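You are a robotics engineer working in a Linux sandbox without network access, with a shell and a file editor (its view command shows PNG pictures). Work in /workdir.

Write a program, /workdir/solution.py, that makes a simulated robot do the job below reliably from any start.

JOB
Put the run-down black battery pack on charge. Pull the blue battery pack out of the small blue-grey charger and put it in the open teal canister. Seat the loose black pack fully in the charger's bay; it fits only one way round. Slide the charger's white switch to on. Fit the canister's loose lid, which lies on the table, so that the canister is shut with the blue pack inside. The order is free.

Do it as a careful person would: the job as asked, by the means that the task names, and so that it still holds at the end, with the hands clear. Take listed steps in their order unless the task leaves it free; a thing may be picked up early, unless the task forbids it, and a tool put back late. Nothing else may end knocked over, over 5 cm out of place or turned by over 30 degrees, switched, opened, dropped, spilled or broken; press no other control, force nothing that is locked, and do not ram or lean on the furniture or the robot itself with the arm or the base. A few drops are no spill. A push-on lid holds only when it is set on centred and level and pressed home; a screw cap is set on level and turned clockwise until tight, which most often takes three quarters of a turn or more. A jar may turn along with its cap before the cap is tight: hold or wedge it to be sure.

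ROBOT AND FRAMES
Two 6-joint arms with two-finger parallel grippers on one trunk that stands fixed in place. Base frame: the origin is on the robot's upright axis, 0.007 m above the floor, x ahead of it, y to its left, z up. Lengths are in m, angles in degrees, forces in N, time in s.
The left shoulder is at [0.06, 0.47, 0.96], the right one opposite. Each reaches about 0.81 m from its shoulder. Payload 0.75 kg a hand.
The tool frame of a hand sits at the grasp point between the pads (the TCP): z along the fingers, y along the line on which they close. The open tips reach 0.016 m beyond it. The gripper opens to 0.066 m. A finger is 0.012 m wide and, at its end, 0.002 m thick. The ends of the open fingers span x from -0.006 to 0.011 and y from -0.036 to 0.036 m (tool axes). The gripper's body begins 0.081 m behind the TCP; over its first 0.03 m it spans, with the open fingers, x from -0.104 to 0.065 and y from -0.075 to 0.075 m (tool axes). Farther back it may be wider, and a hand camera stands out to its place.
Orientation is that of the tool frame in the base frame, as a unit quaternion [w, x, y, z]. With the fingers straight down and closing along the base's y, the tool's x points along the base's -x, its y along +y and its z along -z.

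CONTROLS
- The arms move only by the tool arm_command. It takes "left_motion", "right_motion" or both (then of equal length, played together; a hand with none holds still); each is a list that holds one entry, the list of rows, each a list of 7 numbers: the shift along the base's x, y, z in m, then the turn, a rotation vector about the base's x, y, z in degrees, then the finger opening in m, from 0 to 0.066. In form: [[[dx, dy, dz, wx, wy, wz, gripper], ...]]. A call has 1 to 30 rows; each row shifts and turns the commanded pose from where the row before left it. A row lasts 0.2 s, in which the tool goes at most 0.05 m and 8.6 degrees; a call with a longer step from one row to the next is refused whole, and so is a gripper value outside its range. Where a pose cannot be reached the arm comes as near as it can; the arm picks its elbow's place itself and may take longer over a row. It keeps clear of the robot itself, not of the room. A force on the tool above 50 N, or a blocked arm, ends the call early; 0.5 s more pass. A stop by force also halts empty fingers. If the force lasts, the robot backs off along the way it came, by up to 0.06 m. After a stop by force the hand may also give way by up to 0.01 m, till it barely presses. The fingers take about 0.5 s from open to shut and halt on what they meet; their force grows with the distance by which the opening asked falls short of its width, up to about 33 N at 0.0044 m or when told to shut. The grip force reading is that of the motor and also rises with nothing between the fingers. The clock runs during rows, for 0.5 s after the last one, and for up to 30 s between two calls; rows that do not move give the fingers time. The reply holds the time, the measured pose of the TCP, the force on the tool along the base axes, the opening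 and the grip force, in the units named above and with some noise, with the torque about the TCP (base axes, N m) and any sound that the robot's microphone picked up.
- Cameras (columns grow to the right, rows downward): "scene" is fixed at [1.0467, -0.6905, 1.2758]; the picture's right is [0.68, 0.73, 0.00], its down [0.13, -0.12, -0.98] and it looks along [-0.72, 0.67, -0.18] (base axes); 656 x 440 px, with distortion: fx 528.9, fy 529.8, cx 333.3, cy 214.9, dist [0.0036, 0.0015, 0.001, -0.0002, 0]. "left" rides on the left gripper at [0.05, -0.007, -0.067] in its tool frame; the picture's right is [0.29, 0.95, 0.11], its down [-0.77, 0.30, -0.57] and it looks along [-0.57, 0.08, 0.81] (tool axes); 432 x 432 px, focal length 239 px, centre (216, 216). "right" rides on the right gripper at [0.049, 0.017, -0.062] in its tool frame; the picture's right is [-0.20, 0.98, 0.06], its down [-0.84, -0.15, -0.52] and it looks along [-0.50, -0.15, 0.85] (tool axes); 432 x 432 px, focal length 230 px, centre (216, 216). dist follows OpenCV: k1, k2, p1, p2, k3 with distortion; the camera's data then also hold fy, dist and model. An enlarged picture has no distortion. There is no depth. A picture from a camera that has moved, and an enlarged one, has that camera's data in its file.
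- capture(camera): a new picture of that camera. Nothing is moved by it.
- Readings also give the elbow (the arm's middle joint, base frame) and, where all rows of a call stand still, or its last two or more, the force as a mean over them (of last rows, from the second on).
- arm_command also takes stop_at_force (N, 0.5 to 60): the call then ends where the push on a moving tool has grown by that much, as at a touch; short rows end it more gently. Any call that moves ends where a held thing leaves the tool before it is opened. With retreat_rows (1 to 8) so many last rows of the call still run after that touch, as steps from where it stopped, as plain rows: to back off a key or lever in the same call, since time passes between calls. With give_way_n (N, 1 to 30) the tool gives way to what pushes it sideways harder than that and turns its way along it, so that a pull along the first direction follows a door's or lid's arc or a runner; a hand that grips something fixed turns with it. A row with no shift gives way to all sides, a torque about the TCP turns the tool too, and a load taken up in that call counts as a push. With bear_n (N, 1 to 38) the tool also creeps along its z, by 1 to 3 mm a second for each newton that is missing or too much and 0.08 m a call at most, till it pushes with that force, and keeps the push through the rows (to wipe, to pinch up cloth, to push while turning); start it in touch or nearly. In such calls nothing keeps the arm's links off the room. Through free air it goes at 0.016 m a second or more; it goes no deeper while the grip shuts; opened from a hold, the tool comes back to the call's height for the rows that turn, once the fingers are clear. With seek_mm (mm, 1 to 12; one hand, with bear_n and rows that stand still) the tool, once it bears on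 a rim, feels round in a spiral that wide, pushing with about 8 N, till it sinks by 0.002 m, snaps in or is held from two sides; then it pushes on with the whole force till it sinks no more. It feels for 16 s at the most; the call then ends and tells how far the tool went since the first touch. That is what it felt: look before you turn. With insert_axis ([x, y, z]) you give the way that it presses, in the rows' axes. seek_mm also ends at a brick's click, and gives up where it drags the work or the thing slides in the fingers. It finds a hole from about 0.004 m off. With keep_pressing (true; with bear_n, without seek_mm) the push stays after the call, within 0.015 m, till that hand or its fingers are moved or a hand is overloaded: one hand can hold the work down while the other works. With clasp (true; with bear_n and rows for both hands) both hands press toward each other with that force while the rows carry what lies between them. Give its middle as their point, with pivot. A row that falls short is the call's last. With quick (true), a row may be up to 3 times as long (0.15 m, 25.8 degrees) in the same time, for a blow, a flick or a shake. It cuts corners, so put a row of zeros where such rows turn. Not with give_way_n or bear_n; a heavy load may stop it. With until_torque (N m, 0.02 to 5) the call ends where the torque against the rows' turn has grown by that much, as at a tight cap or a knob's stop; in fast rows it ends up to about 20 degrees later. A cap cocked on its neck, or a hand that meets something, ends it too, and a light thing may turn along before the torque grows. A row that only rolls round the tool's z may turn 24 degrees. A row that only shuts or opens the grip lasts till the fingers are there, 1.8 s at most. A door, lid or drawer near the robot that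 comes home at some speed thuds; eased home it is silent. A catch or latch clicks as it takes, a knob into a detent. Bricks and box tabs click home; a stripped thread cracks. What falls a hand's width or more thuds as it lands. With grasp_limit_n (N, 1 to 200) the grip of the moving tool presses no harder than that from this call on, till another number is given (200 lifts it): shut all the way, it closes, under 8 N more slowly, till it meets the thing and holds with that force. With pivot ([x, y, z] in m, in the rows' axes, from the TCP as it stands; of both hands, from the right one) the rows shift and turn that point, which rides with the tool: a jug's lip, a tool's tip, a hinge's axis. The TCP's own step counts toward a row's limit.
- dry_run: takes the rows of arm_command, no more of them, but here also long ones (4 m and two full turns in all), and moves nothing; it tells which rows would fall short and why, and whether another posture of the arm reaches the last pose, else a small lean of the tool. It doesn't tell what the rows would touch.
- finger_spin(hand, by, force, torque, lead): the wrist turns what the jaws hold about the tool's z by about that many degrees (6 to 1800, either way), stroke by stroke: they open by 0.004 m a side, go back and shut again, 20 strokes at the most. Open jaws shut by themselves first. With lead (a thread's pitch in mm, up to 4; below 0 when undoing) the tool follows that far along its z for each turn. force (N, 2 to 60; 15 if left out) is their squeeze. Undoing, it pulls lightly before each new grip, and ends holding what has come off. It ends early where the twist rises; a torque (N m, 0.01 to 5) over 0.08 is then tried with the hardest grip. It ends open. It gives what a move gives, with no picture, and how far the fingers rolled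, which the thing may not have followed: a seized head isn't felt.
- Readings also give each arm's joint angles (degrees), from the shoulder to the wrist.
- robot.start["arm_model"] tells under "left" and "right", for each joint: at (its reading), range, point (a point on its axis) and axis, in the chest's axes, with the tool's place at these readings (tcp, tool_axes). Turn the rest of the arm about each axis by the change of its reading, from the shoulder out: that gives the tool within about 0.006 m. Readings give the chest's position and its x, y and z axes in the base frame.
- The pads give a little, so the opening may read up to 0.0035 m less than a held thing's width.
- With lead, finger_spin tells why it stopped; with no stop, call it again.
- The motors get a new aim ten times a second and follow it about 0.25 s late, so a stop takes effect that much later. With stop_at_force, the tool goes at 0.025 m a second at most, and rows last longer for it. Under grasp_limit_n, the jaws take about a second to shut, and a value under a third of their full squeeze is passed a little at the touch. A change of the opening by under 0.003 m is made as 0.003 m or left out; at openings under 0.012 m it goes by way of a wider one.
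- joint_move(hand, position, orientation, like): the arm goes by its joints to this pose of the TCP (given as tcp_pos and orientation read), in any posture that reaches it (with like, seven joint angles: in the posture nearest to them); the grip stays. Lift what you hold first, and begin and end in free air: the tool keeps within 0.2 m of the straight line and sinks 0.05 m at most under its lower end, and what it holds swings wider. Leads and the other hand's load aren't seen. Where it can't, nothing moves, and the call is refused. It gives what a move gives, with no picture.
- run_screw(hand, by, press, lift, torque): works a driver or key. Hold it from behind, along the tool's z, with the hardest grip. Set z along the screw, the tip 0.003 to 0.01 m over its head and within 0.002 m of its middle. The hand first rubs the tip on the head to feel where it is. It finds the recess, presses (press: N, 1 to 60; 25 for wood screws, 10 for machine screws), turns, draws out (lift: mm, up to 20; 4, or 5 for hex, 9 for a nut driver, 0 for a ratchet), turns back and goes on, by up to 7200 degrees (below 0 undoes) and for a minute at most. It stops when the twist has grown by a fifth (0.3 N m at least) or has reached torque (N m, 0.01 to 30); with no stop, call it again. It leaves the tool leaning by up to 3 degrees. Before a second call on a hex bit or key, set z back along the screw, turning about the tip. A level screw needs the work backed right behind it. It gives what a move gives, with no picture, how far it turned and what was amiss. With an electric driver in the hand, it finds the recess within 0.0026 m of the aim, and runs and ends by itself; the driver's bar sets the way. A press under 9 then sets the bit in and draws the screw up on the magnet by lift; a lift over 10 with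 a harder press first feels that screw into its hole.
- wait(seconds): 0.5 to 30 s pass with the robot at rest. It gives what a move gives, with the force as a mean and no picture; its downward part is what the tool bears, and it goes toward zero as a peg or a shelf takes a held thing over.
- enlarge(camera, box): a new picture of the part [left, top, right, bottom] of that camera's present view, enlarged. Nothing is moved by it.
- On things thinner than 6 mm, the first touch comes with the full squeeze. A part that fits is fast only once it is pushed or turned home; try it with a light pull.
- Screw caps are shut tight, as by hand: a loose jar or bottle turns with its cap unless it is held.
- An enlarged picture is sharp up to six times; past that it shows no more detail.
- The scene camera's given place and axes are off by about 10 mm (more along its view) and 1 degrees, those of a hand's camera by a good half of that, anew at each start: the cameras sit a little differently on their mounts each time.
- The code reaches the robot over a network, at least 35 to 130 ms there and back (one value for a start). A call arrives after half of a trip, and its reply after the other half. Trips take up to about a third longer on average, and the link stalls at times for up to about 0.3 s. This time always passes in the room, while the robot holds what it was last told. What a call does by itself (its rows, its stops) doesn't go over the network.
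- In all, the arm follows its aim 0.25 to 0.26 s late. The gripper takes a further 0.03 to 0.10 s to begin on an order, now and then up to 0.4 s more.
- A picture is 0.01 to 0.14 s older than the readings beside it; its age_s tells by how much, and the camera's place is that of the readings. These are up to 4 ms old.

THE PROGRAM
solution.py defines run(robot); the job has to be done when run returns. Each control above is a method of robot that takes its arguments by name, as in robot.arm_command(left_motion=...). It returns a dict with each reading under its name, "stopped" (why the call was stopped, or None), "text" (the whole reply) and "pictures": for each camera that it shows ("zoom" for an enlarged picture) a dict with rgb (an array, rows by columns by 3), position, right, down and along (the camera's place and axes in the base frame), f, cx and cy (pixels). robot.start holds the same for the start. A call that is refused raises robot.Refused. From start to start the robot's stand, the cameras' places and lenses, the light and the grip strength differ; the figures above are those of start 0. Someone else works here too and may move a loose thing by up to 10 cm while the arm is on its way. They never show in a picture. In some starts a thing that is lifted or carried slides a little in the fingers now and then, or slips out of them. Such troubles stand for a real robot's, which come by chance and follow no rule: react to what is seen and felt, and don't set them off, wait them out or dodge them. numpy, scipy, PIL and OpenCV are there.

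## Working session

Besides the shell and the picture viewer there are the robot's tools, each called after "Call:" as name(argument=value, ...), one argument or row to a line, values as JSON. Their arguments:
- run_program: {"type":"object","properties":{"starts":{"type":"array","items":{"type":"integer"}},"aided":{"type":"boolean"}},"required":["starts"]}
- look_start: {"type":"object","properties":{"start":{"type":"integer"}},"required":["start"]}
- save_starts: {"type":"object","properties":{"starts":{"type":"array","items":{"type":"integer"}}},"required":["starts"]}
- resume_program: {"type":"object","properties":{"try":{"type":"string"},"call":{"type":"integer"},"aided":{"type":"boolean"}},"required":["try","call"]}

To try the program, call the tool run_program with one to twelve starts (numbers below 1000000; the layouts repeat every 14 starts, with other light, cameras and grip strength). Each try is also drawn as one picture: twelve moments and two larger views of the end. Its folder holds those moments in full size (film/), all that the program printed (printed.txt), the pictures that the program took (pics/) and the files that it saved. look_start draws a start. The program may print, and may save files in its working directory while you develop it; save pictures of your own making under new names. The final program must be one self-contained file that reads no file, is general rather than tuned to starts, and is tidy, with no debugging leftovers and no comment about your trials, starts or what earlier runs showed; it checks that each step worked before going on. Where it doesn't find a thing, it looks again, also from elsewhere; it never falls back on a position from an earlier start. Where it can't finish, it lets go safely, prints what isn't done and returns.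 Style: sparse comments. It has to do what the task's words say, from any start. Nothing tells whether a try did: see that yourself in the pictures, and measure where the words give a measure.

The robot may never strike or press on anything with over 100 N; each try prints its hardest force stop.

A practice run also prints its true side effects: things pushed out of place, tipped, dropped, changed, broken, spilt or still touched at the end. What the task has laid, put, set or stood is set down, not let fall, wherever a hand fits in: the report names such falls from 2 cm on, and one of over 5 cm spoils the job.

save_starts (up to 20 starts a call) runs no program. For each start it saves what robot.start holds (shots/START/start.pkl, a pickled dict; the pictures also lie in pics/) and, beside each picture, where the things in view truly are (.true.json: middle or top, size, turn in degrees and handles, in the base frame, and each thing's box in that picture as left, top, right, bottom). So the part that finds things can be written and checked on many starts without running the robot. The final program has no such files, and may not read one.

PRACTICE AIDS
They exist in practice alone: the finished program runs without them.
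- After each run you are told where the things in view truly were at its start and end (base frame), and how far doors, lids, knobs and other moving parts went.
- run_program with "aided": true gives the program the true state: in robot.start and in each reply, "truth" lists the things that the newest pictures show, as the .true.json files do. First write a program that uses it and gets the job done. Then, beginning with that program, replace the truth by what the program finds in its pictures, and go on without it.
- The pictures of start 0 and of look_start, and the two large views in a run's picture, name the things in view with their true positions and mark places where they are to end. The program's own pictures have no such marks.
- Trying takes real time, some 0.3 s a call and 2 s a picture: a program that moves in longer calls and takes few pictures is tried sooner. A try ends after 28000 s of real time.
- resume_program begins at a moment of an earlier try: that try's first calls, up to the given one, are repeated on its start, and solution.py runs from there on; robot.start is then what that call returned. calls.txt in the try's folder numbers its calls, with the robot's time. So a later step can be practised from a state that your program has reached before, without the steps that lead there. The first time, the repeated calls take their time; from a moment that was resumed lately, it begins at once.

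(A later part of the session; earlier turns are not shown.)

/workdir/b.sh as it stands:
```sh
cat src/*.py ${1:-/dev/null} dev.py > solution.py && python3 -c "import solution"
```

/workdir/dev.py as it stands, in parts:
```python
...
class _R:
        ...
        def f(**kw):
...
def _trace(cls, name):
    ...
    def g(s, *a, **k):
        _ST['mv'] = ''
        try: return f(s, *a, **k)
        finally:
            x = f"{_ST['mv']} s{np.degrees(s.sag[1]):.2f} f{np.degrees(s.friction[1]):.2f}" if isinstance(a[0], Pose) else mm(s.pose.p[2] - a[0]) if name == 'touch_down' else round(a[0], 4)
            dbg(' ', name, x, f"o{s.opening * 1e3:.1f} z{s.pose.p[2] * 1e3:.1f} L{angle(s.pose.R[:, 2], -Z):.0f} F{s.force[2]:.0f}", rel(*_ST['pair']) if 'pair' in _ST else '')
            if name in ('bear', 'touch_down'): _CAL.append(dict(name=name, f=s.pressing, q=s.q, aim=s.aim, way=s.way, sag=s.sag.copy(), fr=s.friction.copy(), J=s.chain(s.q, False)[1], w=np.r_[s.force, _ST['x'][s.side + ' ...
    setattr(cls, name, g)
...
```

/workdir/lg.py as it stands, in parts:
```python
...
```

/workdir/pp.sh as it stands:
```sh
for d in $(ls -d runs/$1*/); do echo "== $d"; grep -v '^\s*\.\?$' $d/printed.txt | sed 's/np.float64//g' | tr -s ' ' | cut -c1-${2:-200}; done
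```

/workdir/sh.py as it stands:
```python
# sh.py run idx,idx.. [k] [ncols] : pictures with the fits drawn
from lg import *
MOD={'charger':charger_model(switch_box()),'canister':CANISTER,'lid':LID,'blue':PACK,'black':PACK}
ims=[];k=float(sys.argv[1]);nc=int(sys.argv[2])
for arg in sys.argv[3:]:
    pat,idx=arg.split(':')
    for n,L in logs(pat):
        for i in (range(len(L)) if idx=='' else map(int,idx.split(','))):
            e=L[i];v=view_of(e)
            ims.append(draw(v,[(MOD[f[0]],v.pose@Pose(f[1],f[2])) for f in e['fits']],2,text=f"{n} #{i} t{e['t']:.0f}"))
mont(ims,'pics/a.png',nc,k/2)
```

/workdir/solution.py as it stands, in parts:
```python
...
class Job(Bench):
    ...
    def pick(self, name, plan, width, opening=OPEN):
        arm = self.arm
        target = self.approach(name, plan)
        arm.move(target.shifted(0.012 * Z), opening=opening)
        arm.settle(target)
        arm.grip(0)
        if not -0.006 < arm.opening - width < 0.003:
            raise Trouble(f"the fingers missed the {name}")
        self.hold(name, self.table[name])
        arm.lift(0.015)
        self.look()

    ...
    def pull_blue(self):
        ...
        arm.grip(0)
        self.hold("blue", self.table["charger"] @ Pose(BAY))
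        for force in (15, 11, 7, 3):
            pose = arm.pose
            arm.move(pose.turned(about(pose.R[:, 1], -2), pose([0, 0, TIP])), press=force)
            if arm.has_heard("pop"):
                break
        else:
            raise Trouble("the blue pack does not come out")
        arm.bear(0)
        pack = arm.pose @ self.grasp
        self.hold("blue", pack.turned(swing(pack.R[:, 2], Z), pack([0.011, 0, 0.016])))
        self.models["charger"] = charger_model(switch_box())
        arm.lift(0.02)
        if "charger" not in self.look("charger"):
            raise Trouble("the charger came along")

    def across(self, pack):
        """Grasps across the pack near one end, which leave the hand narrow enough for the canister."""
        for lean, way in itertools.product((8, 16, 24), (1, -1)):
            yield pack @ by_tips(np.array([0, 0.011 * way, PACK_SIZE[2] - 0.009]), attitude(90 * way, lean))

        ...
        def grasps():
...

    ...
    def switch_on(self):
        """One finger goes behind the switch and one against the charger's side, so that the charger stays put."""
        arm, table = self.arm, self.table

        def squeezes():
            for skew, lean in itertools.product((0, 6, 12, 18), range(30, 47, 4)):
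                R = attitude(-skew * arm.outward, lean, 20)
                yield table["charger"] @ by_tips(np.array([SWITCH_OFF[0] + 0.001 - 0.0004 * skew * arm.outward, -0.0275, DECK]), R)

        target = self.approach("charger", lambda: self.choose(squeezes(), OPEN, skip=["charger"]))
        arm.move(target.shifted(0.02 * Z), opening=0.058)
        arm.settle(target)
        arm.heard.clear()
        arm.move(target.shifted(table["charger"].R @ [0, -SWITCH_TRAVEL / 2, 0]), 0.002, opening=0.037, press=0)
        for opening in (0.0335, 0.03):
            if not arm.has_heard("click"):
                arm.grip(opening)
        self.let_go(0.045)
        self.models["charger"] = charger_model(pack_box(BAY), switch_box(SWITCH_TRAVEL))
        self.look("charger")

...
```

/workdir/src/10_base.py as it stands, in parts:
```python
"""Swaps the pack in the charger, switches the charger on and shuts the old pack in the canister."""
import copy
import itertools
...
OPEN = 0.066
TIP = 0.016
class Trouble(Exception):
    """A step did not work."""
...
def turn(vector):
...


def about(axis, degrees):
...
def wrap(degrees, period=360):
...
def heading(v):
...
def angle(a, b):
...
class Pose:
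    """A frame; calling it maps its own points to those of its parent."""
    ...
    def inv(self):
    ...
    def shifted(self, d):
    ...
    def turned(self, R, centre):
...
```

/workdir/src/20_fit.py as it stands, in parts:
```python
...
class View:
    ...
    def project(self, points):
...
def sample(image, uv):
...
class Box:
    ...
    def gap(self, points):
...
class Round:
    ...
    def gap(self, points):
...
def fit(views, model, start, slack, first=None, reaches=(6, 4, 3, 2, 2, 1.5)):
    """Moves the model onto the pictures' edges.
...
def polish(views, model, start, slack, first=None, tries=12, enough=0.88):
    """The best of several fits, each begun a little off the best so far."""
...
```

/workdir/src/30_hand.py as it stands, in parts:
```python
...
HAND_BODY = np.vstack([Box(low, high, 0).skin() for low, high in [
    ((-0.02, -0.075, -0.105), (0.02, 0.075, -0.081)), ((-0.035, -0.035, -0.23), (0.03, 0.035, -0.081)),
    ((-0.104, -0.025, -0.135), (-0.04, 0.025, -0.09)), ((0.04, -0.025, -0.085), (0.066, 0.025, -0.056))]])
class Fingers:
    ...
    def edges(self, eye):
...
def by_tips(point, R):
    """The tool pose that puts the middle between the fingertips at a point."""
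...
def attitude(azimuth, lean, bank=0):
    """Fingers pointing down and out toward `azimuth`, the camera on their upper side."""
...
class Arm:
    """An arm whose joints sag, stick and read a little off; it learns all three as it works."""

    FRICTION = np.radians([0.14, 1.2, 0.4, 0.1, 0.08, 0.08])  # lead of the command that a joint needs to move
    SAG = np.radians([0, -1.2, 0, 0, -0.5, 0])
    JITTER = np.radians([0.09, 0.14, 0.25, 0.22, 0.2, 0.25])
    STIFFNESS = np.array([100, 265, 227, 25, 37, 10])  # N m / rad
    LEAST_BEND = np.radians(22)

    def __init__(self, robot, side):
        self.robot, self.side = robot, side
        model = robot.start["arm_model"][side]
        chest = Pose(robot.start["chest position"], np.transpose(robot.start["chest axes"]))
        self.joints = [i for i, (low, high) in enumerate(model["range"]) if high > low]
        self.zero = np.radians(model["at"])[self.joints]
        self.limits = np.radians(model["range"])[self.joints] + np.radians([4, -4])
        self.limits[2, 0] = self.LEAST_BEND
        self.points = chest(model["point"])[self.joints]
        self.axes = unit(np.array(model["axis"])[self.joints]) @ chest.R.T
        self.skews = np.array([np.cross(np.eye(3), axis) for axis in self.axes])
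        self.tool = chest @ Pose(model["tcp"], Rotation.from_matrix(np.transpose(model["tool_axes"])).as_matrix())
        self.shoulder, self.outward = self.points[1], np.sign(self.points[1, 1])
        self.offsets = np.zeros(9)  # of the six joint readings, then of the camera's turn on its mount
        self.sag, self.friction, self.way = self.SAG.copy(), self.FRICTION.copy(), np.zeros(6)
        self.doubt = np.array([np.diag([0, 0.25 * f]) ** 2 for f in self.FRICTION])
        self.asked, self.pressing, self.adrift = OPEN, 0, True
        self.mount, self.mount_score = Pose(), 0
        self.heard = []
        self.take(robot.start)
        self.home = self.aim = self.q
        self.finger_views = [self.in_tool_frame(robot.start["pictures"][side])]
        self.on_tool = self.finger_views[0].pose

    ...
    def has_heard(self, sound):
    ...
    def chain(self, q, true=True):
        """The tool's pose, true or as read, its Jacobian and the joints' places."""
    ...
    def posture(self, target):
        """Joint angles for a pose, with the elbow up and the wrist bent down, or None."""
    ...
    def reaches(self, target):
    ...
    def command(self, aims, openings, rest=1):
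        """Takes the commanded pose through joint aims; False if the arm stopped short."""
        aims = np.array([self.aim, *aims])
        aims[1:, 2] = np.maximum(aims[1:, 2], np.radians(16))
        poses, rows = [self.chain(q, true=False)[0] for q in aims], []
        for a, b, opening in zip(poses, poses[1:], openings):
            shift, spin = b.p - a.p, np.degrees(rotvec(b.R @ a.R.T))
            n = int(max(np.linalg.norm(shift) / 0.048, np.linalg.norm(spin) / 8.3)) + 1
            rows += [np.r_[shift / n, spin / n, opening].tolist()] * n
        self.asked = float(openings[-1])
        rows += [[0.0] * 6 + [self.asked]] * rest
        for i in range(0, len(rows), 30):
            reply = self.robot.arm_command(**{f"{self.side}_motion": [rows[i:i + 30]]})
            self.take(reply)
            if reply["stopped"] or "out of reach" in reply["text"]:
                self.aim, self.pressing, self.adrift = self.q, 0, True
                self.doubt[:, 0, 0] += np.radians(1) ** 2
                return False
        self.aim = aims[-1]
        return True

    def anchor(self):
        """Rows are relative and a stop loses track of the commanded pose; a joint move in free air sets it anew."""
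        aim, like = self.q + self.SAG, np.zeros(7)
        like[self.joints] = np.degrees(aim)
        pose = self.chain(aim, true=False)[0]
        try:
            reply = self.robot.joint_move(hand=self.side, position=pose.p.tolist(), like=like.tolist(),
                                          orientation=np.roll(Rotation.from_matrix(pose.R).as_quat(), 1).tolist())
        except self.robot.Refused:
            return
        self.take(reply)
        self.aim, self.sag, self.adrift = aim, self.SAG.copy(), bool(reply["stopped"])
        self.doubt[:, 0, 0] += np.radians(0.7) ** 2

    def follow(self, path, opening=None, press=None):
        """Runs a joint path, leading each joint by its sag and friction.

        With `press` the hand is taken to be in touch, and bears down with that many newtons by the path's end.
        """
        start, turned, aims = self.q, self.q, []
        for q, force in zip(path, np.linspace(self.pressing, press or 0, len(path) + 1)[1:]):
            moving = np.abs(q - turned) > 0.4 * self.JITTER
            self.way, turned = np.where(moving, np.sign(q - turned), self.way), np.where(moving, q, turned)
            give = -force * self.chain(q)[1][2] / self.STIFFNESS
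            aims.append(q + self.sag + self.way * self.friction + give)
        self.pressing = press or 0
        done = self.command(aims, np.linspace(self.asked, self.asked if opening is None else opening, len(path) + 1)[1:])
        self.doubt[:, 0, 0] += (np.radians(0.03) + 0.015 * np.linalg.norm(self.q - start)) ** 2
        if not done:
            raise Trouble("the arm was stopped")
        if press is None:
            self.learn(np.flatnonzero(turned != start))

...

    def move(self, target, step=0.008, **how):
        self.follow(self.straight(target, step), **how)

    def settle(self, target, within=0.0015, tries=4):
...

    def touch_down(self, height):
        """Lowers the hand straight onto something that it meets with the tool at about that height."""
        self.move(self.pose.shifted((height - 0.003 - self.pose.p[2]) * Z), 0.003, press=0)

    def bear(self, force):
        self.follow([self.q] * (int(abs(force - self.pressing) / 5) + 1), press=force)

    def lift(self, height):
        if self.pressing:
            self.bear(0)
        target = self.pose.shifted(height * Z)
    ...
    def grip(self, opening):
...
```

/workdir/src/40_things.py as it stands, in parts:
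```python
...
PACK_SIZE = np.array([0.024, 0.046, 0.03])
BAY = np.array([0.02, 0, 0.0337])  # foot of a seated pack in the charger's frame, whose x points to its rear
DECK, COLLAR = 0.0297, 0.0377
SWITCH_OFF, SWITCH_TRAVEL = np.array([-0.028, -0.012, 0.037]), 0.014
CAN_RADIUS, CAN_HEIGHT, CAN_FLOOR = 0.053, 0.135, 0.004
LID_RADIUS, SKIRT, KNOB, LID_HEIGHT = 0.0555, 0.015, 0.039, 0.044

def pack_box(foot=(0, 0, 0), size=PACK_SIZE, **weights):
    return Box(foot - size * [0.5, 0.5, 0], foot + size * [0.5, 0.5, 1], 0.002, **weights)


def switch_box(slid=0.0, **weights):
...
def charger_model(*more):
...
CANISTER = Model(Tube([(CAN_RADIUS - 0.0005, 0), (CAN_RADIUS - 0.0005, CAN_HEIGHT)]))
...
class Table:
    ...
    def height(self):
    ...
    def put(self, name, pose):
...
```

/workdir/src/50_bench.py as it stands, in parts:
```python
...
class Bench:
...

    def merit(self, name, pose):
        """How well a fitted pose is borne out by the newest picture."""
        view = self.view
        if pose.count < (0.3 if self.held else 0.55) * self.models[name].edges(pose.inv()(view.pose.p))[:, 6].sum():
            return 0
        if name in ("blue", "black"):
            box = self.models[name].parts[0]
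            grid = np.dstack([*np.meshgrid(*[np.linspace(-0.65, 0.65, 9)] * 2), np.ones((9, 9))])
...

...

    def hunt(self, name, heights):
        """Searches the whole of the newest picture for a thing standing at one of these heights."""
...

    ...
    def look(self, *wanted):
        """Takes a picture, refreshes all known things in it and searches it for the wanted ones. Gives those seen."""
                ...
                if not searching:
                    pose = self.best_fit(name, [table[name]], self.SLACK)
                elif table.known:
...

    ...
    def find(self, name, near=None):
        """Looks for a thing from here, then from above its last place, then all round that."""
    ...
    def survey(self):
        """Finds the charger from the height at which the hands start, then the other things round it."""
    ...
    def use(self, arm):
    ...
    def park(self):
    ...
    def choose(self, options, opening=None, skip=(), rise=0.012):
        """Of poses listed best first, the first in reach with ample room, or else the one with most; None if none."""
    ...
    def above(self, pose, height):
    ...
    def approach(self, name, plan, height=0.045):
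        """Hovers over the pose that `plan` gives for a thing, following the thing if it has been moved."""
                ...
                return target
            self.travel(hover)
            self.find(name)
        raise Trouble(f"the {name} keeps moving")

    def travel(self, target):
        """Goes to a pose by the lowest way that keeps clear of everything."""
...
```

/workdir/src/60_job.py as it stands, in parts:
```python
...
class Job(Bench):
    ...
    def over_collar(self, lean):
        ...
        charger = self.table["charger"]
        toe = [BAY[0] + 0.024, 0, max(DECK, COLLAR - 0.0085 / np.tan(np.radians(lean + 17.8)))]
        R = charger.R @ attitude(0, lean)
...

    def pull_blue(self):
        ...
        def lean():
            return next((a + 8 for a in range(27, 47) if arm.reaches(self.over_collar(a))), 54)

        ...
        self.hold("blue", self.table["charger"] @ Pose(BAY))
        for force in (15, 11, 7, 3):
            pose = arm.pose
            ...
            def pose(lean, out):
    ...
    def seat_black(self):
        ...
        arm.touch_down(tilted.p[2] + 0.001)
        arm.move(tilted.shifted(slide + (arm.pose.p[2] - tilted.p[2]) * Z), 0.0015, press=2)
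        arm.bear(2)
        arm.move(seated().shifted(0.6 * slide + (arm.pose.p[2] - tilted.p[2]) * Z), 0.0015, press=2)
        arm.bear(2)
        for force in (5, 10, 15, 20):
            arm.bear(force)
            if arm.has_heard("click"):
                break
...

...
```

```bash
cd /workdir && python3 - <<'E'
import re
s=open('src/30_hand.py').read()
a=s.index("    FRICTION = "); b=s.index("    JITTER =")
s=s[:a]+"""    # how far the command has to lead a joint that turns backward, and one that turns forward
    LEAD = np.radians([[-0.15, -2.8, -0.8, -0.14, -0.45, -0.12], [0.15, -0.3, 0.1, 0.14, 0.1, 0.12]])
"""+s[b:]
s=s.replace("JITTER = np.radians([0.09, 0.14, 0.25, 0.22, 0.2, 0.25])","JITTER = np.radians([0.08, 0.17, 0.33, 0.18, 0.28, 0.2])")
a=s.index("        self.sag, self.friction, self.way ="); b=s.index("        self.asked, self.pressing, self.adrift")
s=s[:a]+"""        self.lead, self.doubt = self.LEAD.copy(), np.array([self.JITTER, self.JITTER]) ** 2
        self.way = np.zeros(6, int)
"""+s[b:]
s=s.replace("""                self.doubt[:, 0, 0] += np.radians(1) ** 2
""","")
s=s.replace("aim, like = self.q + self.SAG, np.zeros(7)","aim, like = self.q + self.LEAD.mean(0), np.zeros(7)")
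s=s.replace("""        self.aim, self.sag, self.adrift = aim, self.SAG.copy(), bool(reply["stopped"])
        self.doubt[:, 0, 0] += np.radians(0.7) ** 2
""","""        self.aim, self.adrift = aim, bool(reply["stopped"])
""")
a=s.index("            self.way, turned = np.where("); b=s.index("    def move(")
s=s[:a]+'''            self.way, turned = np.where(moving, q > turned, self.way), np.where(moving, q, turned)
            give = -force * self.chain(q)[1][2] / self.STIFFNESS
            aims.append(q + self.way.choose(self.lead) + give)
        self.pressing = press or 0
        if not self.command(aims, np.linspace(self.asked, self.asked if opening is None else opening, len(path) + 1)[1:]):
            raise Trouble("the arm was stopped")
        self.doubt += (self.JITTER * (0.15 + 1.5 * np.linalg.norm((self.q - start)[1:5]))) ** 2
        if press is None and not self.adrift:
            for j in np.flatnonzero(turned != start):
                self.learn((self.way[j], j), self.aim[j] - self.q[j], self.JITTER[j])

    def learn(self, slot, lead, jitter):
        spread = self.doubt[slot] + jitter ** 2
        gain, most = self.doubt[slot] / spread, 3 * np.sqrt(spread)
        self.lead[slot] += gain * np.clip(lead - self.lead[slot], -most, most)
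        self.doubt[slot] *= 1 - gain

'''+s[b:]
a=s.index("    def touch_down("); b=s.index("    def bear(")
s=s[:a]+'''    def touch_down(self, height):
        """Lowers the hand till it rests on something, which it should with the tool at about that height."""
        start = self.pose
        for beyond in (0.001, 0.004, 0.007, 0.01):
            before = self.pose.p[2]
            self.move(start.shifted(min(height - beyond - start.p[2], -0.003) * Z), 0.003, press=0)
            if self.pose.p[2] > height - beyond + 0.004 or (beyond > 0.001 and self.pose.p[2] > before - 0.0012):
                break

'''+s[b:]
open('src/30_hand.py','w').write(s)
s=open('dev.py').read()
s=s.replace(" s{np.degrees(s.sag[1]):.2f} f{np.degrees(s.friction[1]):.2f}","").replace(" sag=s.sag.copy(), fr=s.friction.copy(),","")
s=re.sub(r"            if name in \('bear', 'touch_down'\): _CAL.*\n","",s)
open('dev.py','w').write(s)
s=open('src/60_job.py').read()
s=s.replace("toe = [BAY[0] + 0.024, 0, max(DECK, COLLAR - 0.0085 / np.tan(np.radians(lean + 17.8)))]","toe = [0.047, 0, max(DECK, COLLAR - 0.0115 / np.tan(np.radians(lean + 17.8)))]")
s=s.replace("for a in range(27, 47)","for a in range(23, 47)").replace("for force in (15, 11, 7, 3):","for force in (17, 16, 15, 12):").replace("0.0015, press=2)\n        arm.bear(2)","0.0015, press=5)")
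s=s.replace("""for force in (5, 10, 15, 20):
            arm.bear(force)
            if""","""for force in (10, 15, 20, 25, 30):
            arm.bear(force)
            if""")
open('src/60_job.py','w').write(s)
E
cat > main.py <<'E'
def run(robot):
    job = Job(robot); job.survey()
    for step in (job.pull_blue, job.stow_blue, job.seat_black):
        step()
E
./b.sh main.py
```

```text
(no output)
```

Call:
run_program(
  starts=[15,7],
  aided=true,
)

```text
start 15: the program ran to its end; ended at 36 s after 19 calls; force stops 0; side effects: spare battery is still touched; picture: runs/024_start15/film.png
truly, at the start (base frame, m): battery charger middle [0.59, -0.219, 0.911], turned -96.0 degrees; blue battery pack middle [0.61, -0.221, 0.941], turned -96.0 degrees; canister middle [0.468, -0.045, 0.96], turned -96.0 degrees; black battery pack middle [0.423, -0.259, 0.907], turned -95.0 degrees; charger bay top [0.61, -0.221, 0.926], turned -96.0 degrees; charger switch middle [0.56, -0.228, 0.929], slid to 0.0 (shut 0.0, open 0.014); wooden word sign middle [0.642, 0.509, 0.943], turned -109.0 degrees; battery charger cord middle [0.553, -0.43, 0.904]
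truly, at the end (base frame, m): battery charger middle [0.588, -0.22, 0.911], turned -97.0 degrees; blue battery pack middle [0.61, -0.222, 0.962], turned -97.0 degrees; canister middle [0.468, -0.045, 0.96], turned -96.0 degrees; black battery pack middle [0.423, -0.259, 0.907], turned -95.0 degrees; charger bay top [0.608, -0.222, 0.926], turned -97.0 degrees; charger switch middle [0.559, -0.228, 0.929], slid to 0.0 (shut 0.0, open 0.014); lid middle [0.639, -0.028, 0.914], turned -87.0 degrees; bookend middle [0.834, -0.271, 0.97], turned -101.0 degrees; battery charger cord middle [0.551, -0.431, 0.904]; pig spring middle [0.959, -0.002, 1.006], turned to -0.0 degrees (shut -25.0, open 25.0); yellow flying pig middle [0.959, -0.001, 0.93], turned -136.0 degrees; wooden word sign middle [0.642, 0.509, 0.943], turned -109.0 degrees; yellow pig body middle [0.958, -0.003, 1.085], turned to 0.0 degrees (shut -22.0, open 22.0)
truly, parts that move: charger switch slides from 0 (shut) to 14 (open) mm: 0 at the start, 0 to 0 on the way, 0 at the end; pig spring turns from -25 (shut) to 25 (open) degrees: -0 at the start, -0 to -0 on the way, -0 at the end; yellow pig body turns from -22 (shut) to 22 (open) degrees: 0 at the start, 0 to 0 on the way, 0 at the end
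                                                                                                                                                                                                                                                                                                                                                                                                                                                                                                                                                                                                                                                                                                                                                                                                                                                                                                                                                                                                                                                                                                                                                                                                                                                                                                                                                                                                                                                                                                                                                                                                                                                                                                                                                                                                                                                                                                                                                                                                                                                                                                                                                                                                                                                                                                                                                                                                                                                                                                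                                                                                                  .

start 7: the program ran to its end; ended at 128 s after 71 calls; force stops 1, the hardest at 50 N; side effects: bear battery is still touched; picture: runs/024_start7/film.png
truly, at the start (base frame, m): battery charger middle [0.563, 0.176, 0.925], turned -92.0 degrees; blue battery pack middle [0.583, 0.175, 0.955], turned -92.0 degrees; canister middle [0.428, 0.341, 0.974], turned -92.0 degrees; black battery pack middle [0.365, 0.126, 0.921], turned -84.0 degrees; charger bay top [0.583, 0.175, 0.94], turned -92.0 degrees; charger switch middle [0.534, 0.165, 0.943], slid to 0.0 (shut 0.0, open 0.014)
truly, at the end (base frame, m): battery charger middle [0.553, 0.181, 0.925], turned -91.0 degrees; canister middle [0.422, 0.342, 0.974], turned -89.0 degrees; black battery pack middle [0.574, 0.18, 0.955], turned -91.0 degrees; charger bay top [0.573, 0.18, 0.94], turned -91.0 degrees; charger switch middle [0.525, 0.169, 0.943], slid to 0.0 (shut 0.0, open 0.014); lid middle [0.606, 0.386, 0.928], turned -121.0 degrees; battery charger cord middle [0.541, -0.035, 0.918]; book middle [0.809, 0.145, 1.019], turned -75.0 degrees; battery charger plug middle [0.602, -0.145, 0.946], turned -92.0 degrees
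truly, parts that move: charger switch slides from 0 (shut) to 14 (open) mm: 0 at the start, 0 to 0 on the way, 0 at the end
                                                                                                                                                                                                                                                                                                                                                                                                                                                                                                                                                                                                                                                                                                                                                                                                                                                                                                                                                                                                                                                                                                                                                                                                                                                                                                                                                                                                                                                                                                                                                                                                                                                                                                                                                                                                                                                                                                                                                                                                                                                                                                                                                                                                                                                                                                                                                                   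                                                                                                                                                                                                                               .
```

```bash
cd /workdir && ./pp.sh $(ls runs | tail -1 | cut -c1-3) 170 | grep -v "look#[0-1] \| lift \|grip 0.0[46]"
```

```text
== runs/024_start15/
[10|5] STEP pull_blue
[20|7] look#2 charger : charg 0.92/1[1 1 4]
[23|9] settle [-1 0 0] o59.0 z947.1 L31 F6 [20 0 30] yaw 0 tilt 0/0 @[ 590 -219 911]
[25|10] grip 0 o41.2 z946.9 L31 F2 [20 0 30] yaw 0 tilt 0/0 @[ 589 -220 911]
[28|13] touch_down -0.8 o44.1 z940.4 L31 F5 [20 0 30] yaw 0 tilt 0/0 @[ 589 -220 911]
[30|14] bear 18 o44.5 z940.4 L30 F17 [20 0 30] yaw 0 tilt 0/0 @[ 588 -220 911]
[31|15] grip 0 o41.2 z940.4 L30 F25 [20 0 30] yaw 0 tilt 1/0 @[ 587 -220 911]
[32|16] !! heard: pop
[32|16] pressmove 17 [-1.3 -0.4 0.2] o41.6 L26.9 F[-13. -9. 13.] [21 0 31] yaw -1 tilt 4/0 @[ 586 -220 911]
[34|17] bear 0 o41.2 z941.4 L27 F1 [21 0 32] yaw 0 tilt 4/0 @[ 587 -220 911]
[36|19] look#3 charger : HELD 0.94 d[ 2.4 -0. -2.4] r[-0.2 1.9 0. ] tilt 2/4 charg 0.77/27[ 0 31 2]
[36|19] STEP stow_blue
[36|19] TROUBLE no room to put the blue pack down
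[36|19] ENDED no room to put the blue pack down
[36|19] cpu 6.3 pics 4
== runs/024_start7/
[10|6] look#2 canister : charg 0.89/0[ -6 -16 -1] lid 0.98/0[ -2 -17 -1] black 0.87/0[-10 -12 -2]
[19|8] look#3 canister : black 0.88/11[-6 -6 1] canis 0.97/0[-6 -5 2]
[19|8] STEP pull_blue
[26|10] look#4 charger : charg 0.93/4[-4 -1 4]
[30|14] settle [ 0 0 -5][ 0 1 -3][-1 1 -2] o61.1 z959.3 L31 F1 [20 0 30] yaw 0 tilt 0/0 @[563 176 925]
[31|15] grip 0 o41.3 z959.4 L31 F0 [20 0 30] yaw 0 tilt 0/0 @[563 177 925]
[35|18] touch_down 0.1 o44.1 z955.1 L31 F4 [20 1 30] yaw 0 tilt 0/0 @[563 176 925]
[36|19] bear 18 o44.2 z954.8 L31 F23 [20 0 30] yaw 0 tilt 0/0 @[563 177 925]
[38|20] !! heard: pop
[38|20] grip 0 o41.7 z954.9 L30 F16 [20 1 31] yaw 0 tilt 1/0 @[562 177 925]
[39|21] pressmove 17 [-2. 0.7 0.1] o41.6 L27.5 F[-10. 7. 11.] [21 1 32] yaw 0 tilt 3/0 @[560 178 925]
[40|22] bear 0 o41.6 z955.7 L27 F-5 [21 1 32] yaw 0 tilt 3/0 @[560 178 925]
[42|24] look#5 charger : HELD 0.95 d[-1.6 -0.2 -0.2] r[-0.5 -1.2 -0.5] tilt 1/3 charg 0.92/16[-2 -3 6]
[42|24] STEP stow_blue
[49|26] settle [ 0 -1 1] o41.6 z930.8 L28 F6 [ 18 -178 -43] yaw -9 tilt 2/0 @[428 341 974]
[51|27] touch_down 4.8 o41.6 z926.7 L29 F16 [ 18 -178 -47] yaw -9 tilt 1/0 @[428 341 974]
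[61|31] look#6 blue : blue 0.98/0[-3 -4 6]
[64|33] settle [0 0 0] o44.7 z948.5 L8 F6 [ 19 -180 -53] yaw -11 tilt 0/0 @[428 341 974]
[66|34] grip 0 o23.1 z948.0 L8 F5 [ 19 -180 -53] yaw -11 tilt 0/0 @[428 341 974]
[67|36] look#7 : HELD 0.99 d[0.4 0.5 0.8] r[0.2 0. 0.1] tilt 1/0
[76|39] look#8 canister : HELD 1.00 d[ 0.5 -0.2 2.3] r[-0.2 4.1 0. ] tilt 10/9 canis 0.94/3[-6 -1 5] black 0.84/1[-6 0 6]
[79|41] settle [-1 1 8][1 0 2] o23.1 z1108.2 L14 F2 [-16 0 105] yaw -92 tilt 10/0 @[428 341 974]
[84|44] settle [0 1 1][0 1 0] o23.1 z1002.0 L14 F6 [ 7 1 -1] yaw -93 tilt 10/0 @[428 341 974]
[88|46] grip 0.028 o27.9 z982.3 L14 F-1 [ 9 -1 -48] yaw -95 tilt 2/2 @[424 342 975]
[94|49] look#9 canister : canis 1.00/12[-1 -1 6] black 0.84/1[-6 0 6]
[94|49] STEP seat_black
[102|52] look#10 black : black 0.98/3[-5 -1 4]
[105|55] settle [ 0 -1 -2][ 0 1 -1] o66.0 z935.4 L30 F-6 [-193 -59 -4] yaw 8 tilt 0/0 @[560 178 925]
[107|56] grip 0 o45.1 z935.7 L30 F-1 [-193 -59 -4] yaw 9 tilt 0/0 @[560 178 925]
[109|58] look#11 : HELD 0.95 d[-1.5 0. 4.1] r[ 0.4 1.8 -0.4] tilt 1/1
[113|60] look#12 charger : HELD 1.00 d[-0.7 0. 1.9] r[-0.1 1.5 0.1] tilt 1/1 charg 0.98/4[-4 -2 4]
[114|61] settle [-1 0 0] o45.1 z988.0 L27 F6 [20 0 45] yaw 0 tilt 2/0 @[560 178 925]
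[114|62] look#13 charger : HELD 0.92 d[ 1.1 -0. -2.3] r[-0. -1.7 0.1] tilt 2/2 charg 0.98/2[-4 -2 4]
[116|63] settle [ 0 1 -1] o45.1 z981.0 L36 F1 [21 0 40] yaw 0 tilt 8/0 @[560 178 925]
[118|65] touch_down -0.8 o45.1 z975.2 L36 F5 [21 0 34] yaw -1 tilt 9/0 @[560 178 925]
[120|66] pressmove 5 [-0.8 -0.4 -0.5] o45.1 L35.5 F[ 19. -13. 4.] [18 3 33] yaw 0 tilt 8/0 @[557 179 925]
[122|67] pressmove 5 [-3.7 1.7 0.2] o45.1 L28.1 F[-16. 12. 2.] [21 -1 31] yaw -1 tilt 1/0 @[554 181 925]
[124|68] !! heard: snap
[124|68] bear 10 o45.1 z972.0 L28 F21 [20 -1 30] yaw 0 tilt 0/0 @[554 181 925]
[125|69] bear 15 o45.1 z972.0 L28 F24 [20 -1 30] yaw 0 tilt 0/0 @[554 181 925]
[126|70] bear 20 o45.1 z971.9 L28 F25 [20 -1 30] yaw 0 tilt 0/0 @[554 181 925]
[128|71] !! stopped in row 3 (left hand): the force on the tool passed its limit at 50 N (the readings are from after the stop); the commanded pose is now the measured on
[128|71] bear 25 o45.1 z972.2 L28 F3 [21 -1 30] yaw 0 tilt 0/0 @[553 181 925]
[128|71] TROUBLE the arm was stopped
[128|71] ENDED the arm was stopped
[128|71] cpu 8.8 pics 14
```

```bash
cd /workdir
python3 sh.py 1.1 3 024_start15:3 024_start7:5,13
```

```text
(no output)
```

View /workdir/pics/a.png

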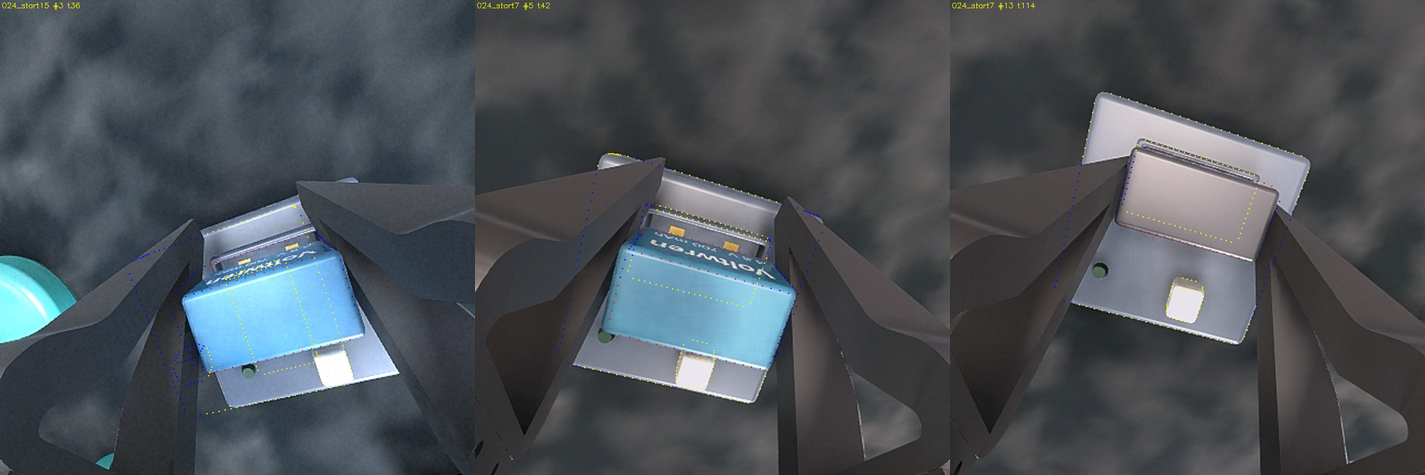

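```bash
cd /workdir && python3 - <<'E'
from PIL import Image
im=Image.open('runs/016_start15/film/11_74s.png');print(im.size)
w,h=im.size;k=w/596
a=im.crop((int(190*k),0,int(390*k),int(170*k))).resize((900,765),Image.LANCZOS);a.save('pics/a.png')
E
```

```text
(640, 400)
```

View /workdir/pics/a.png

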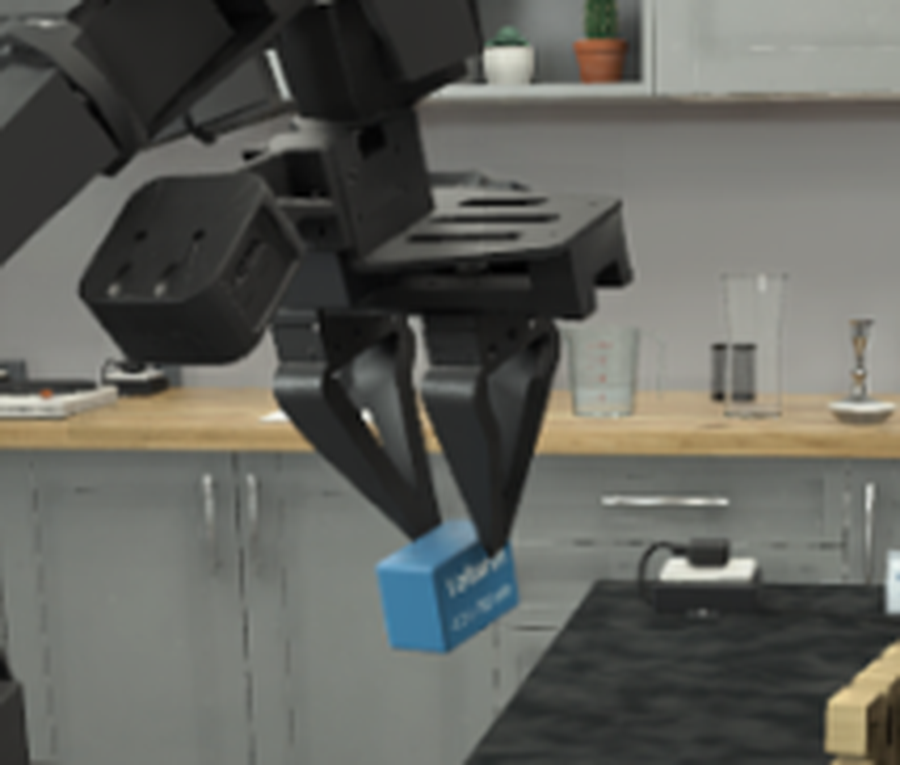

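```bash
cd /workdir && cp -r src src_old && python3 - <<'E'
s=open('src/50_bench.py').read()
a=s.index("    def merit("); b=s.index("    def hunt(")
s=s[:a]+'''    def merit(self, name, pose, share):
        """How well a fitted pose is borne out by the newest picture, which has to show that share of its edges."""
        view = self.view
        if pose.count < share * self.models[name].edges(pose.inv()(view.pose.p))[:, 6].sum():
            return 0
        if name in ("blue", "black"):
            box = self.models[name].parts[0]
            grid = np.dstack([*np.meshgrid(*[np.linspace(-0.65, 0.65, 9)] * 2), np.ones((9, 9))])
            top = view.project(pose(box.mid + box.half * grid))
            if (blueness(sample(view.rgb, top)).mean() > 0.35) != (name == "blue"):
                return 0
            return pose.score - 0.03 * max(np.median(np.abs(np.diff(sample(view.tone, top).mean(2), 2, 0))) - 4, 0)
        return pose.score

    def best_fit(self, name, guesses, slack, share=0.55):
        model, merit = self.models[name], lambda pose: self.merit(name, pose, share)
        fits = sorted((fit(self.view, model, guess, slack) for guess in guesses), key=merit, reverse=True)
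        fits = [polish(self.view, model, Pose(f.p, about(Z, f.yaw)), slack, f) for f in fits[:2] if merit(f) > 0.3]
        return max((f for f in fits if merit(f) > 0.7), key=merit, default=None)

'''+s[b:]
s=s.replace("pose = self.best_fit(name, [table[name]], self.SLACK)","pose = self.best_fit(name, [table[name]], self.SLACK, 0.3 if name in wanted else 0.55)")
s=s.replace("""            self.travel(hover)
            self.find(name)
        raise Trouble(f"the {name} keeps moving")""","""            self.travel(hover)
            self.find(name)
        raise Trouble(f"the {name} keeps moving")""")
open('src/50_bench.py','w').write(s)
s=open('src/40_things.py').read()
s=s.replace("def pack_box(",'''def blueness(rgb):
    red, green, blue = np.moveaxis(rgb.astype(float) + 8, -1, 0)
    return (green > 1.2 * red) & (blue > 1.35 * red) & (blue > 1.05 * green)


def pack_box(''')
open('src/40_things.py','w').write(s)
E
cat > src/60_job.py <<'E'
# ---------------------------------------------------------------- the job

class Job(Bench):
    def nearest_arm(self, name):
        return min(self.arms, key=lambda arm: np.linalg.norm(arm.shoulder - self.table[name].p))

    def bearing(self, name):
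        return heading(self.table[name].p - self.arm.shoulder)

    def side(self):
        """To which side of the arm's plane the hand points; to change that, the wrist has to roll right round."""
        pose = self.arm.pose
        return np.sign(wrap(heading(pose.R[:, 0]) - heading(pose.p - self.arm.shoulder)))

    def hold(self, name, pose):
        self.held, self.grasp = name, self.arm.pose.inv() @ pose
        self.table.known.discard(name)

    def pick(self, name, grasps, width, opening=OPEN):
        arm = self.arm
        if name not in self.table.known:
            self.find(name)
        target = self.approach(name, lambda: self.choose(grasps(self.table[name]), OPEN, skip=[name]))
        arm.move(target.shifted(0.012 * Z), opening=opening)
        arm.settle(target)
        arm.grip(0)
        if not -0.006 < arm.opening - width < 0.003:
            raise Trouble(f"the fingers missed the {name}")
        self.hold(name, self.table[name])
        arm.lift(0.015)
        self.look()

    def let_go(self, opening=OPEN, height=0.04):
        self.arm.grip(opening)
        self.held = None
        self.arm.lift(height)
        if opening < OPEN:
            self.arm.grip(OPEN)

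    def set_down(self, target):
        arm = self.arm
        arm.move(target.shifted(0.01 * Z))
        arm.touch_down(target.p[2])
        self.table.put(self.held, arm.pose @ self.grasp)
        self.let_go()

    def press_home(self, forces):
        """Bears down harder and harder till the held thing snaps in."""
        arm = self.arm
        with contextlib.suppress(Trouble):
            for force in forces:
                if not arm.has_heard("snap"):
                    arm.bear(force)
        arm.bear(0)
        return arm.has_heard("snap")

    def over_collar(self, lean):
        """Fingers astride the pack in the bay, their tips on the charger behind it."""
        charger = self.table["charger"]
        toe = [0.047, 0, max(DECK, COLLAR - 0.0115 / np.tan(np.radians(lean + 17.8)))]
        R = charger.R @ attitude(0, lean)
        return Pose(charger(toe) - R @ [-0.0036, 0, TIP], R)

    def pull_blue(self, attempt):
        """The fingertips hold the light charger down while the fingers lever the pack out."""
        self.use(self.nearest_arm("charger"))
        arm, force = self.arm, min(16 + 3 * attempt, 21)

        def plan():
            return self.over_collar(next((a + 8 for a in range(23, 47) if arm.reaches(self.over_collar(a))), 54))

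        target = self.approach("charger", plan)
        arm.move(target.shifted(0.014 * Z), opening=0.06)
        arm.settle(target.shifted(0.007 * Z), 0.002)
        arm.grip(0)
        width = arm.opening
        if not -0.009 < width - PACK_SIZE[1] < -0.002:
            raise Trouble("the fingers missed the blue pack")
        arm.grip(width + 0.0035)
        arm.touch_down(target.p[2])
        arm.bear(force)
        arm.grip(0)
        if arm.opening > width + 0.002:
            raise Trouble("a finger is caught on the charger")
        grip_point = arm.pose.inv()(self.table["charger"](BAY + [0.011, 0, 0.014]))
        for _ in range(4):
            if not arm.has_heard("pop"):
                pose = arm.pose
                arm.move(pose.turned(about(pose.R[:, 1], -2), pose([0, 0, TIP])), press=force)
        arm.bear(0)
        if not arm.has_heard("pop"):
            raise Trouble("the blue pack does not come out")
        self.hold("blue", Pose(arm.pose(grip_point), about(Z, arm.pose.yaw + 180)) @ Pose([-0.011, 0, -0.014]))
        self.models["charger"] = charger_model(switch_box())
        arm.lift(0.03)
        self.look()

    def across(self, pack):
        """Grasps across the pack near one end, which leave the hand narrow enough for the canister."""
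        least = angle(self.way_in(1)[-1].R[:, 2], -Z) - 6
        for lean, way in itertools.product((least, least + 8, least + 16), (1, -1)):
            yield pack @ by_tips(np.array([0, 0.013 * way, PACK_SIZE[2] - 0.009]), attitude(90 * way, lean))

    def spot_for_blue(self):
        charger, bearing, most, choice = self.table["charger"], self.bearing("charger"), 0, None
        for x, y, aside in itertools.product((-0.12, -0.15, -0.1, -0.18), (-0.02, 0, -0.04, 0.02, -0.07, 0.05, -0.1), (20, 35, 50, -20)):
            place = Pose(charger([x, y, 0]), about(Z, bearing + aside * self.arm.outward))
            target = place @ self.grasp.inv()
            room = self.room(target.shifted(0.01 * Z), OPEN)
            again = room > most + 0.002 and self.arm.reaches(target) and self.choose(self.across(place), OPEN, skip=["blue"])
            if again:
                room = min(room, self.room(again, OPEN, skip=["blue"]))
                if room > most + 0.002:
                    most, choice = room, target
                if room > 0.018:
                    break
        return choice

    def way_in(self, side):
        """Poses that lead the fingers down the middle of the canister, as upright and as deep as the hand goes."""
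        canister, azimuth, way = self.table["canister"], self.bearing("canister") + 14 * side, []

        def pose(height, lean):
            inside = np.clip((CAN_HEIGHT - height) / np.cos(np.radians(lean)), 0, 0.065)
            tips = canister.p + about(Z, azimuth) @ [0.004 + inside * np.sin(np.radians(lean)), 0, height]
            return by_tips(tips, attitude(azimuth, lean))

        for height in np.arange(CAN_HEIGHT + 0.05, 0.03, -0.005):
            best = next(filter(self.arm.reaches, (pose(height, lean) for lean in range(14, 56))), None)
            if best is None or CANISTER.gap(canister.inv()(best(HAND_BODY))) < 0.002:
                break
            way.append(best)
        if len(way) < 15:
            raise Trouble("the canister is out of reach")
        return way

    def stow_blue(self, attempt):
        arm = self.arm
        if self.held and arm.opening > 0.035:
            self.set_down(self.approach("black", self.spot_for_blue, 0.09))
        if not self.held:
            self.pick("blue", self.across, PACK_SIZE[0], 0.045)
        side = self.side()
        self.approach("canister", lambda: self.way_in(side)[0], 0)
        way = self.way_in(side)
        postures = [arm.posture(pose) for pose in way]
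        arm.follow(postures[1:-6:2])
        arm.settle(way[-6])
        arm.follow(postures[-5:], press=0)
        arm.grip(arm.opening + 0.005)
        self.held = None
        arm.follow(postures[:-6:-1] + postures[-6::-2], press=0)
        arm.grip(OPEN)
        self.look("canister")

    def by_ends(self, pack, lean):
        return pack @ by_tips(np.array([0.005, 0, 0.013]), attitude(0, lean))

    def end_grasps(self, pack):
        charger = self.table["charger"]
        least = next((a for a in range(30, 50, 2) if self.arm.reaches(self.by_ends(charger @ Pose(BAY + 0.03 * Z), a - 4))), 50)
        turns = sorted((0, 180), key=lambda a: abs(wrap(pack.yaw + a - charger.yaw)))
        return [self.by_ends(pack @ Pose(R=about(Z, a)), least + more) for a in turns for more in (0, -4, 8)]

    def seat_black(self, attempt):
        """One corner goes in first and is slid into the bay's corner, which guides the rest."""
        self.use(self.nearest_arm("charger"))
        arm, table = self.arm, self.table
        if not self.held:
            self.pick("black", self.end_grasps, PACK_SIZE[1])

        def seated():
            return table["charger"] @ Pose(BAY) @ self.grasp.inv()

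        arm.move(self.approach("charger", seated, 0.035).shifted(0.014 * Z))
        self.look("charger")
        charger = table["charger"]
        toward = np.array([-1, np.sign(charger.inv()(arm.shoulder)[1]), 0])
        corner, slide = charger(BAY + toward * PACK_SIZE / 2), charger.R @ toward * 0.0025
        tilted = seated().turned(turn(charger.R @ np.radians([-5 * toward[1], -7, 0])), corner)
        arm.settle(tilted.shifted(0.008 * Z - slide))
        arm.heard.clear()
        arm.touch_down(tilted.p[2] + 0.002)
        rest = (arm.pose.p[2] - tilted.p[2]) * Z
        arm.move(tilted.shifted(0.8 * slide + rest), 0.0015, press=4)
        arm.move(seated().shifted(0.2 * slide + rest), 0.0015, press=4)
        if not self.press_home((9, 15, 21, 30)[:3 + attempt]):
            raise Trouble("the black pack does not snap in")
        self.models["charger"] = charger_model(pack_box(BAY), switch_box())
        self.let_go()
        self.look("charger")

    def switch_on(self, attempt):
        """One finger goes behind the switch and one against the charger's side, so that the charger stays put."""
        self.use(self.nearest_arm("charger"))
        arm, table = self.arm, self.table

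        def squeezes():
            for skew, lean in itertools.product((0, 6, 12, 18), range(30, 47, 4)):
                R = attitude(-skew * arm.outward, lean, 20)
                yield table["charger"] @ by_tips(np.array([SWITCH_OFF[0] + 0.001 - 0.0004 * skew * arm.outward, -0.0275, DECK]), R)

        target = self.approach("charger", lambda: self.choose(squeezes(), OPEN, skip=["charger"]))
        arm.move(target.shifted(0.02 * Z), opening=0.058)
        arm.settle(target)
        arm.heard.clear()
        with contextlib.suppress(Trouble):
            arm.move(target.shifted(table["charger"].R @ [0, -SWITCH_TRAVEL / 2, 0]), 0.002, opening=0.037, press=0)
        for opening in (0.0335, 0.03):
            if not arm.has_heard("click"):
                arm.grip(opening)
        self.let_go(0.045)
        self.models["charger"] = charger_model(pack_box(BAY), switch_box(SWITCH_TRAVEL))
        self.look("charger")

    def knob_grasps(self, lid):
        for lean, aside, side in itertools.product(range(30, 61, 3), (12, 8, 18, 25, 33, 42), (1, -1)):
            R = attitude(self.bearing("lid") + aside * side * self.arm.outward, lean)
            yield by_tips(lid(KNOB * Z) + 0.008 * R[:, 2], R)

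    def shut_canister(self, attempt):
        if not self.held:
            self.use(self.nearest_arm("lid"))
            self.pick("lid", self.knob_grasps, 0.0215, 0.04)
        arm, table, side = self.arm, self.table, self.side()

        def shut():
            pose = Pose(table["canister"]((CAN_HEIGHT - 0.014) * Z)) @ self.grasp.inv()
            spin = about(Z, self.bearing("canister") + 15 * side - heading(pose.R[:, 0]))
            return pose.turned(spin, table["canister"].p)

        self.approach("canister", lambda: shut().shifted(about(Z, self.bearing("canister")) @ [-0.06, 0, 0.02]), 0.04)
        self.travel(self.above(shut(), 0.035))
        arm.settle(shut().shifted(0.02 * Z))
        arm.heard.clear()
        arm.touch_down(shut().p[2] + 0.003)
        if not self.press_home((6, 12, 18, 28)[:3 + attempt]):
            raise Trouble("the lid does not snap on")
        self.let_go()
        self.look()

    def recover(self):
        arm = self.arm
        if self.held:
            arm.grip(0)
            if arm.opening < 0.012:
                self.table.put(self.held, arm.pose @ self.grasp)
                self.table.known.discard(self.held)
                self.held = None
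        if not self.held:
            arm.grip(OPEN)
        arm.lift(0.03)

    def work(self):
        self.survey()
        for step in (self.pull_blue, self.stow_blue, self.seat_black, self.switch_on, self.shut_canister):
            for attempt in range(3):
                try:
                    step(attempt)
                    break
                except Trouble:
                    self.recover()
            else:
                raise Trouble("gave up")
        self.park()


def run(robot):
    Job(robot).work()
E
sed -i 's/^import copy$/import contextlib\nimport copy/' src/10_base.py
./b.sh
cat > ss.sh <<'E'
# short summary of the last (or given) run
R=${1:-$(ls runs | tail -1 | cut -c1-3)}
for d in $(ls -d runs/$R*/); do echo "== $d"; grep -a "TROUBLE\|CRASH\|ENDED\|stopped\|out of reach\|lost\|REJECTED\|cpu\|thud\|Not done\|CHECK" $d/printed.txt | tr -s ' ' | cut -c1-${2:-150} | head -${3:-14}; done
E
chmod +x ss.sh
```

```text
(no output)
```

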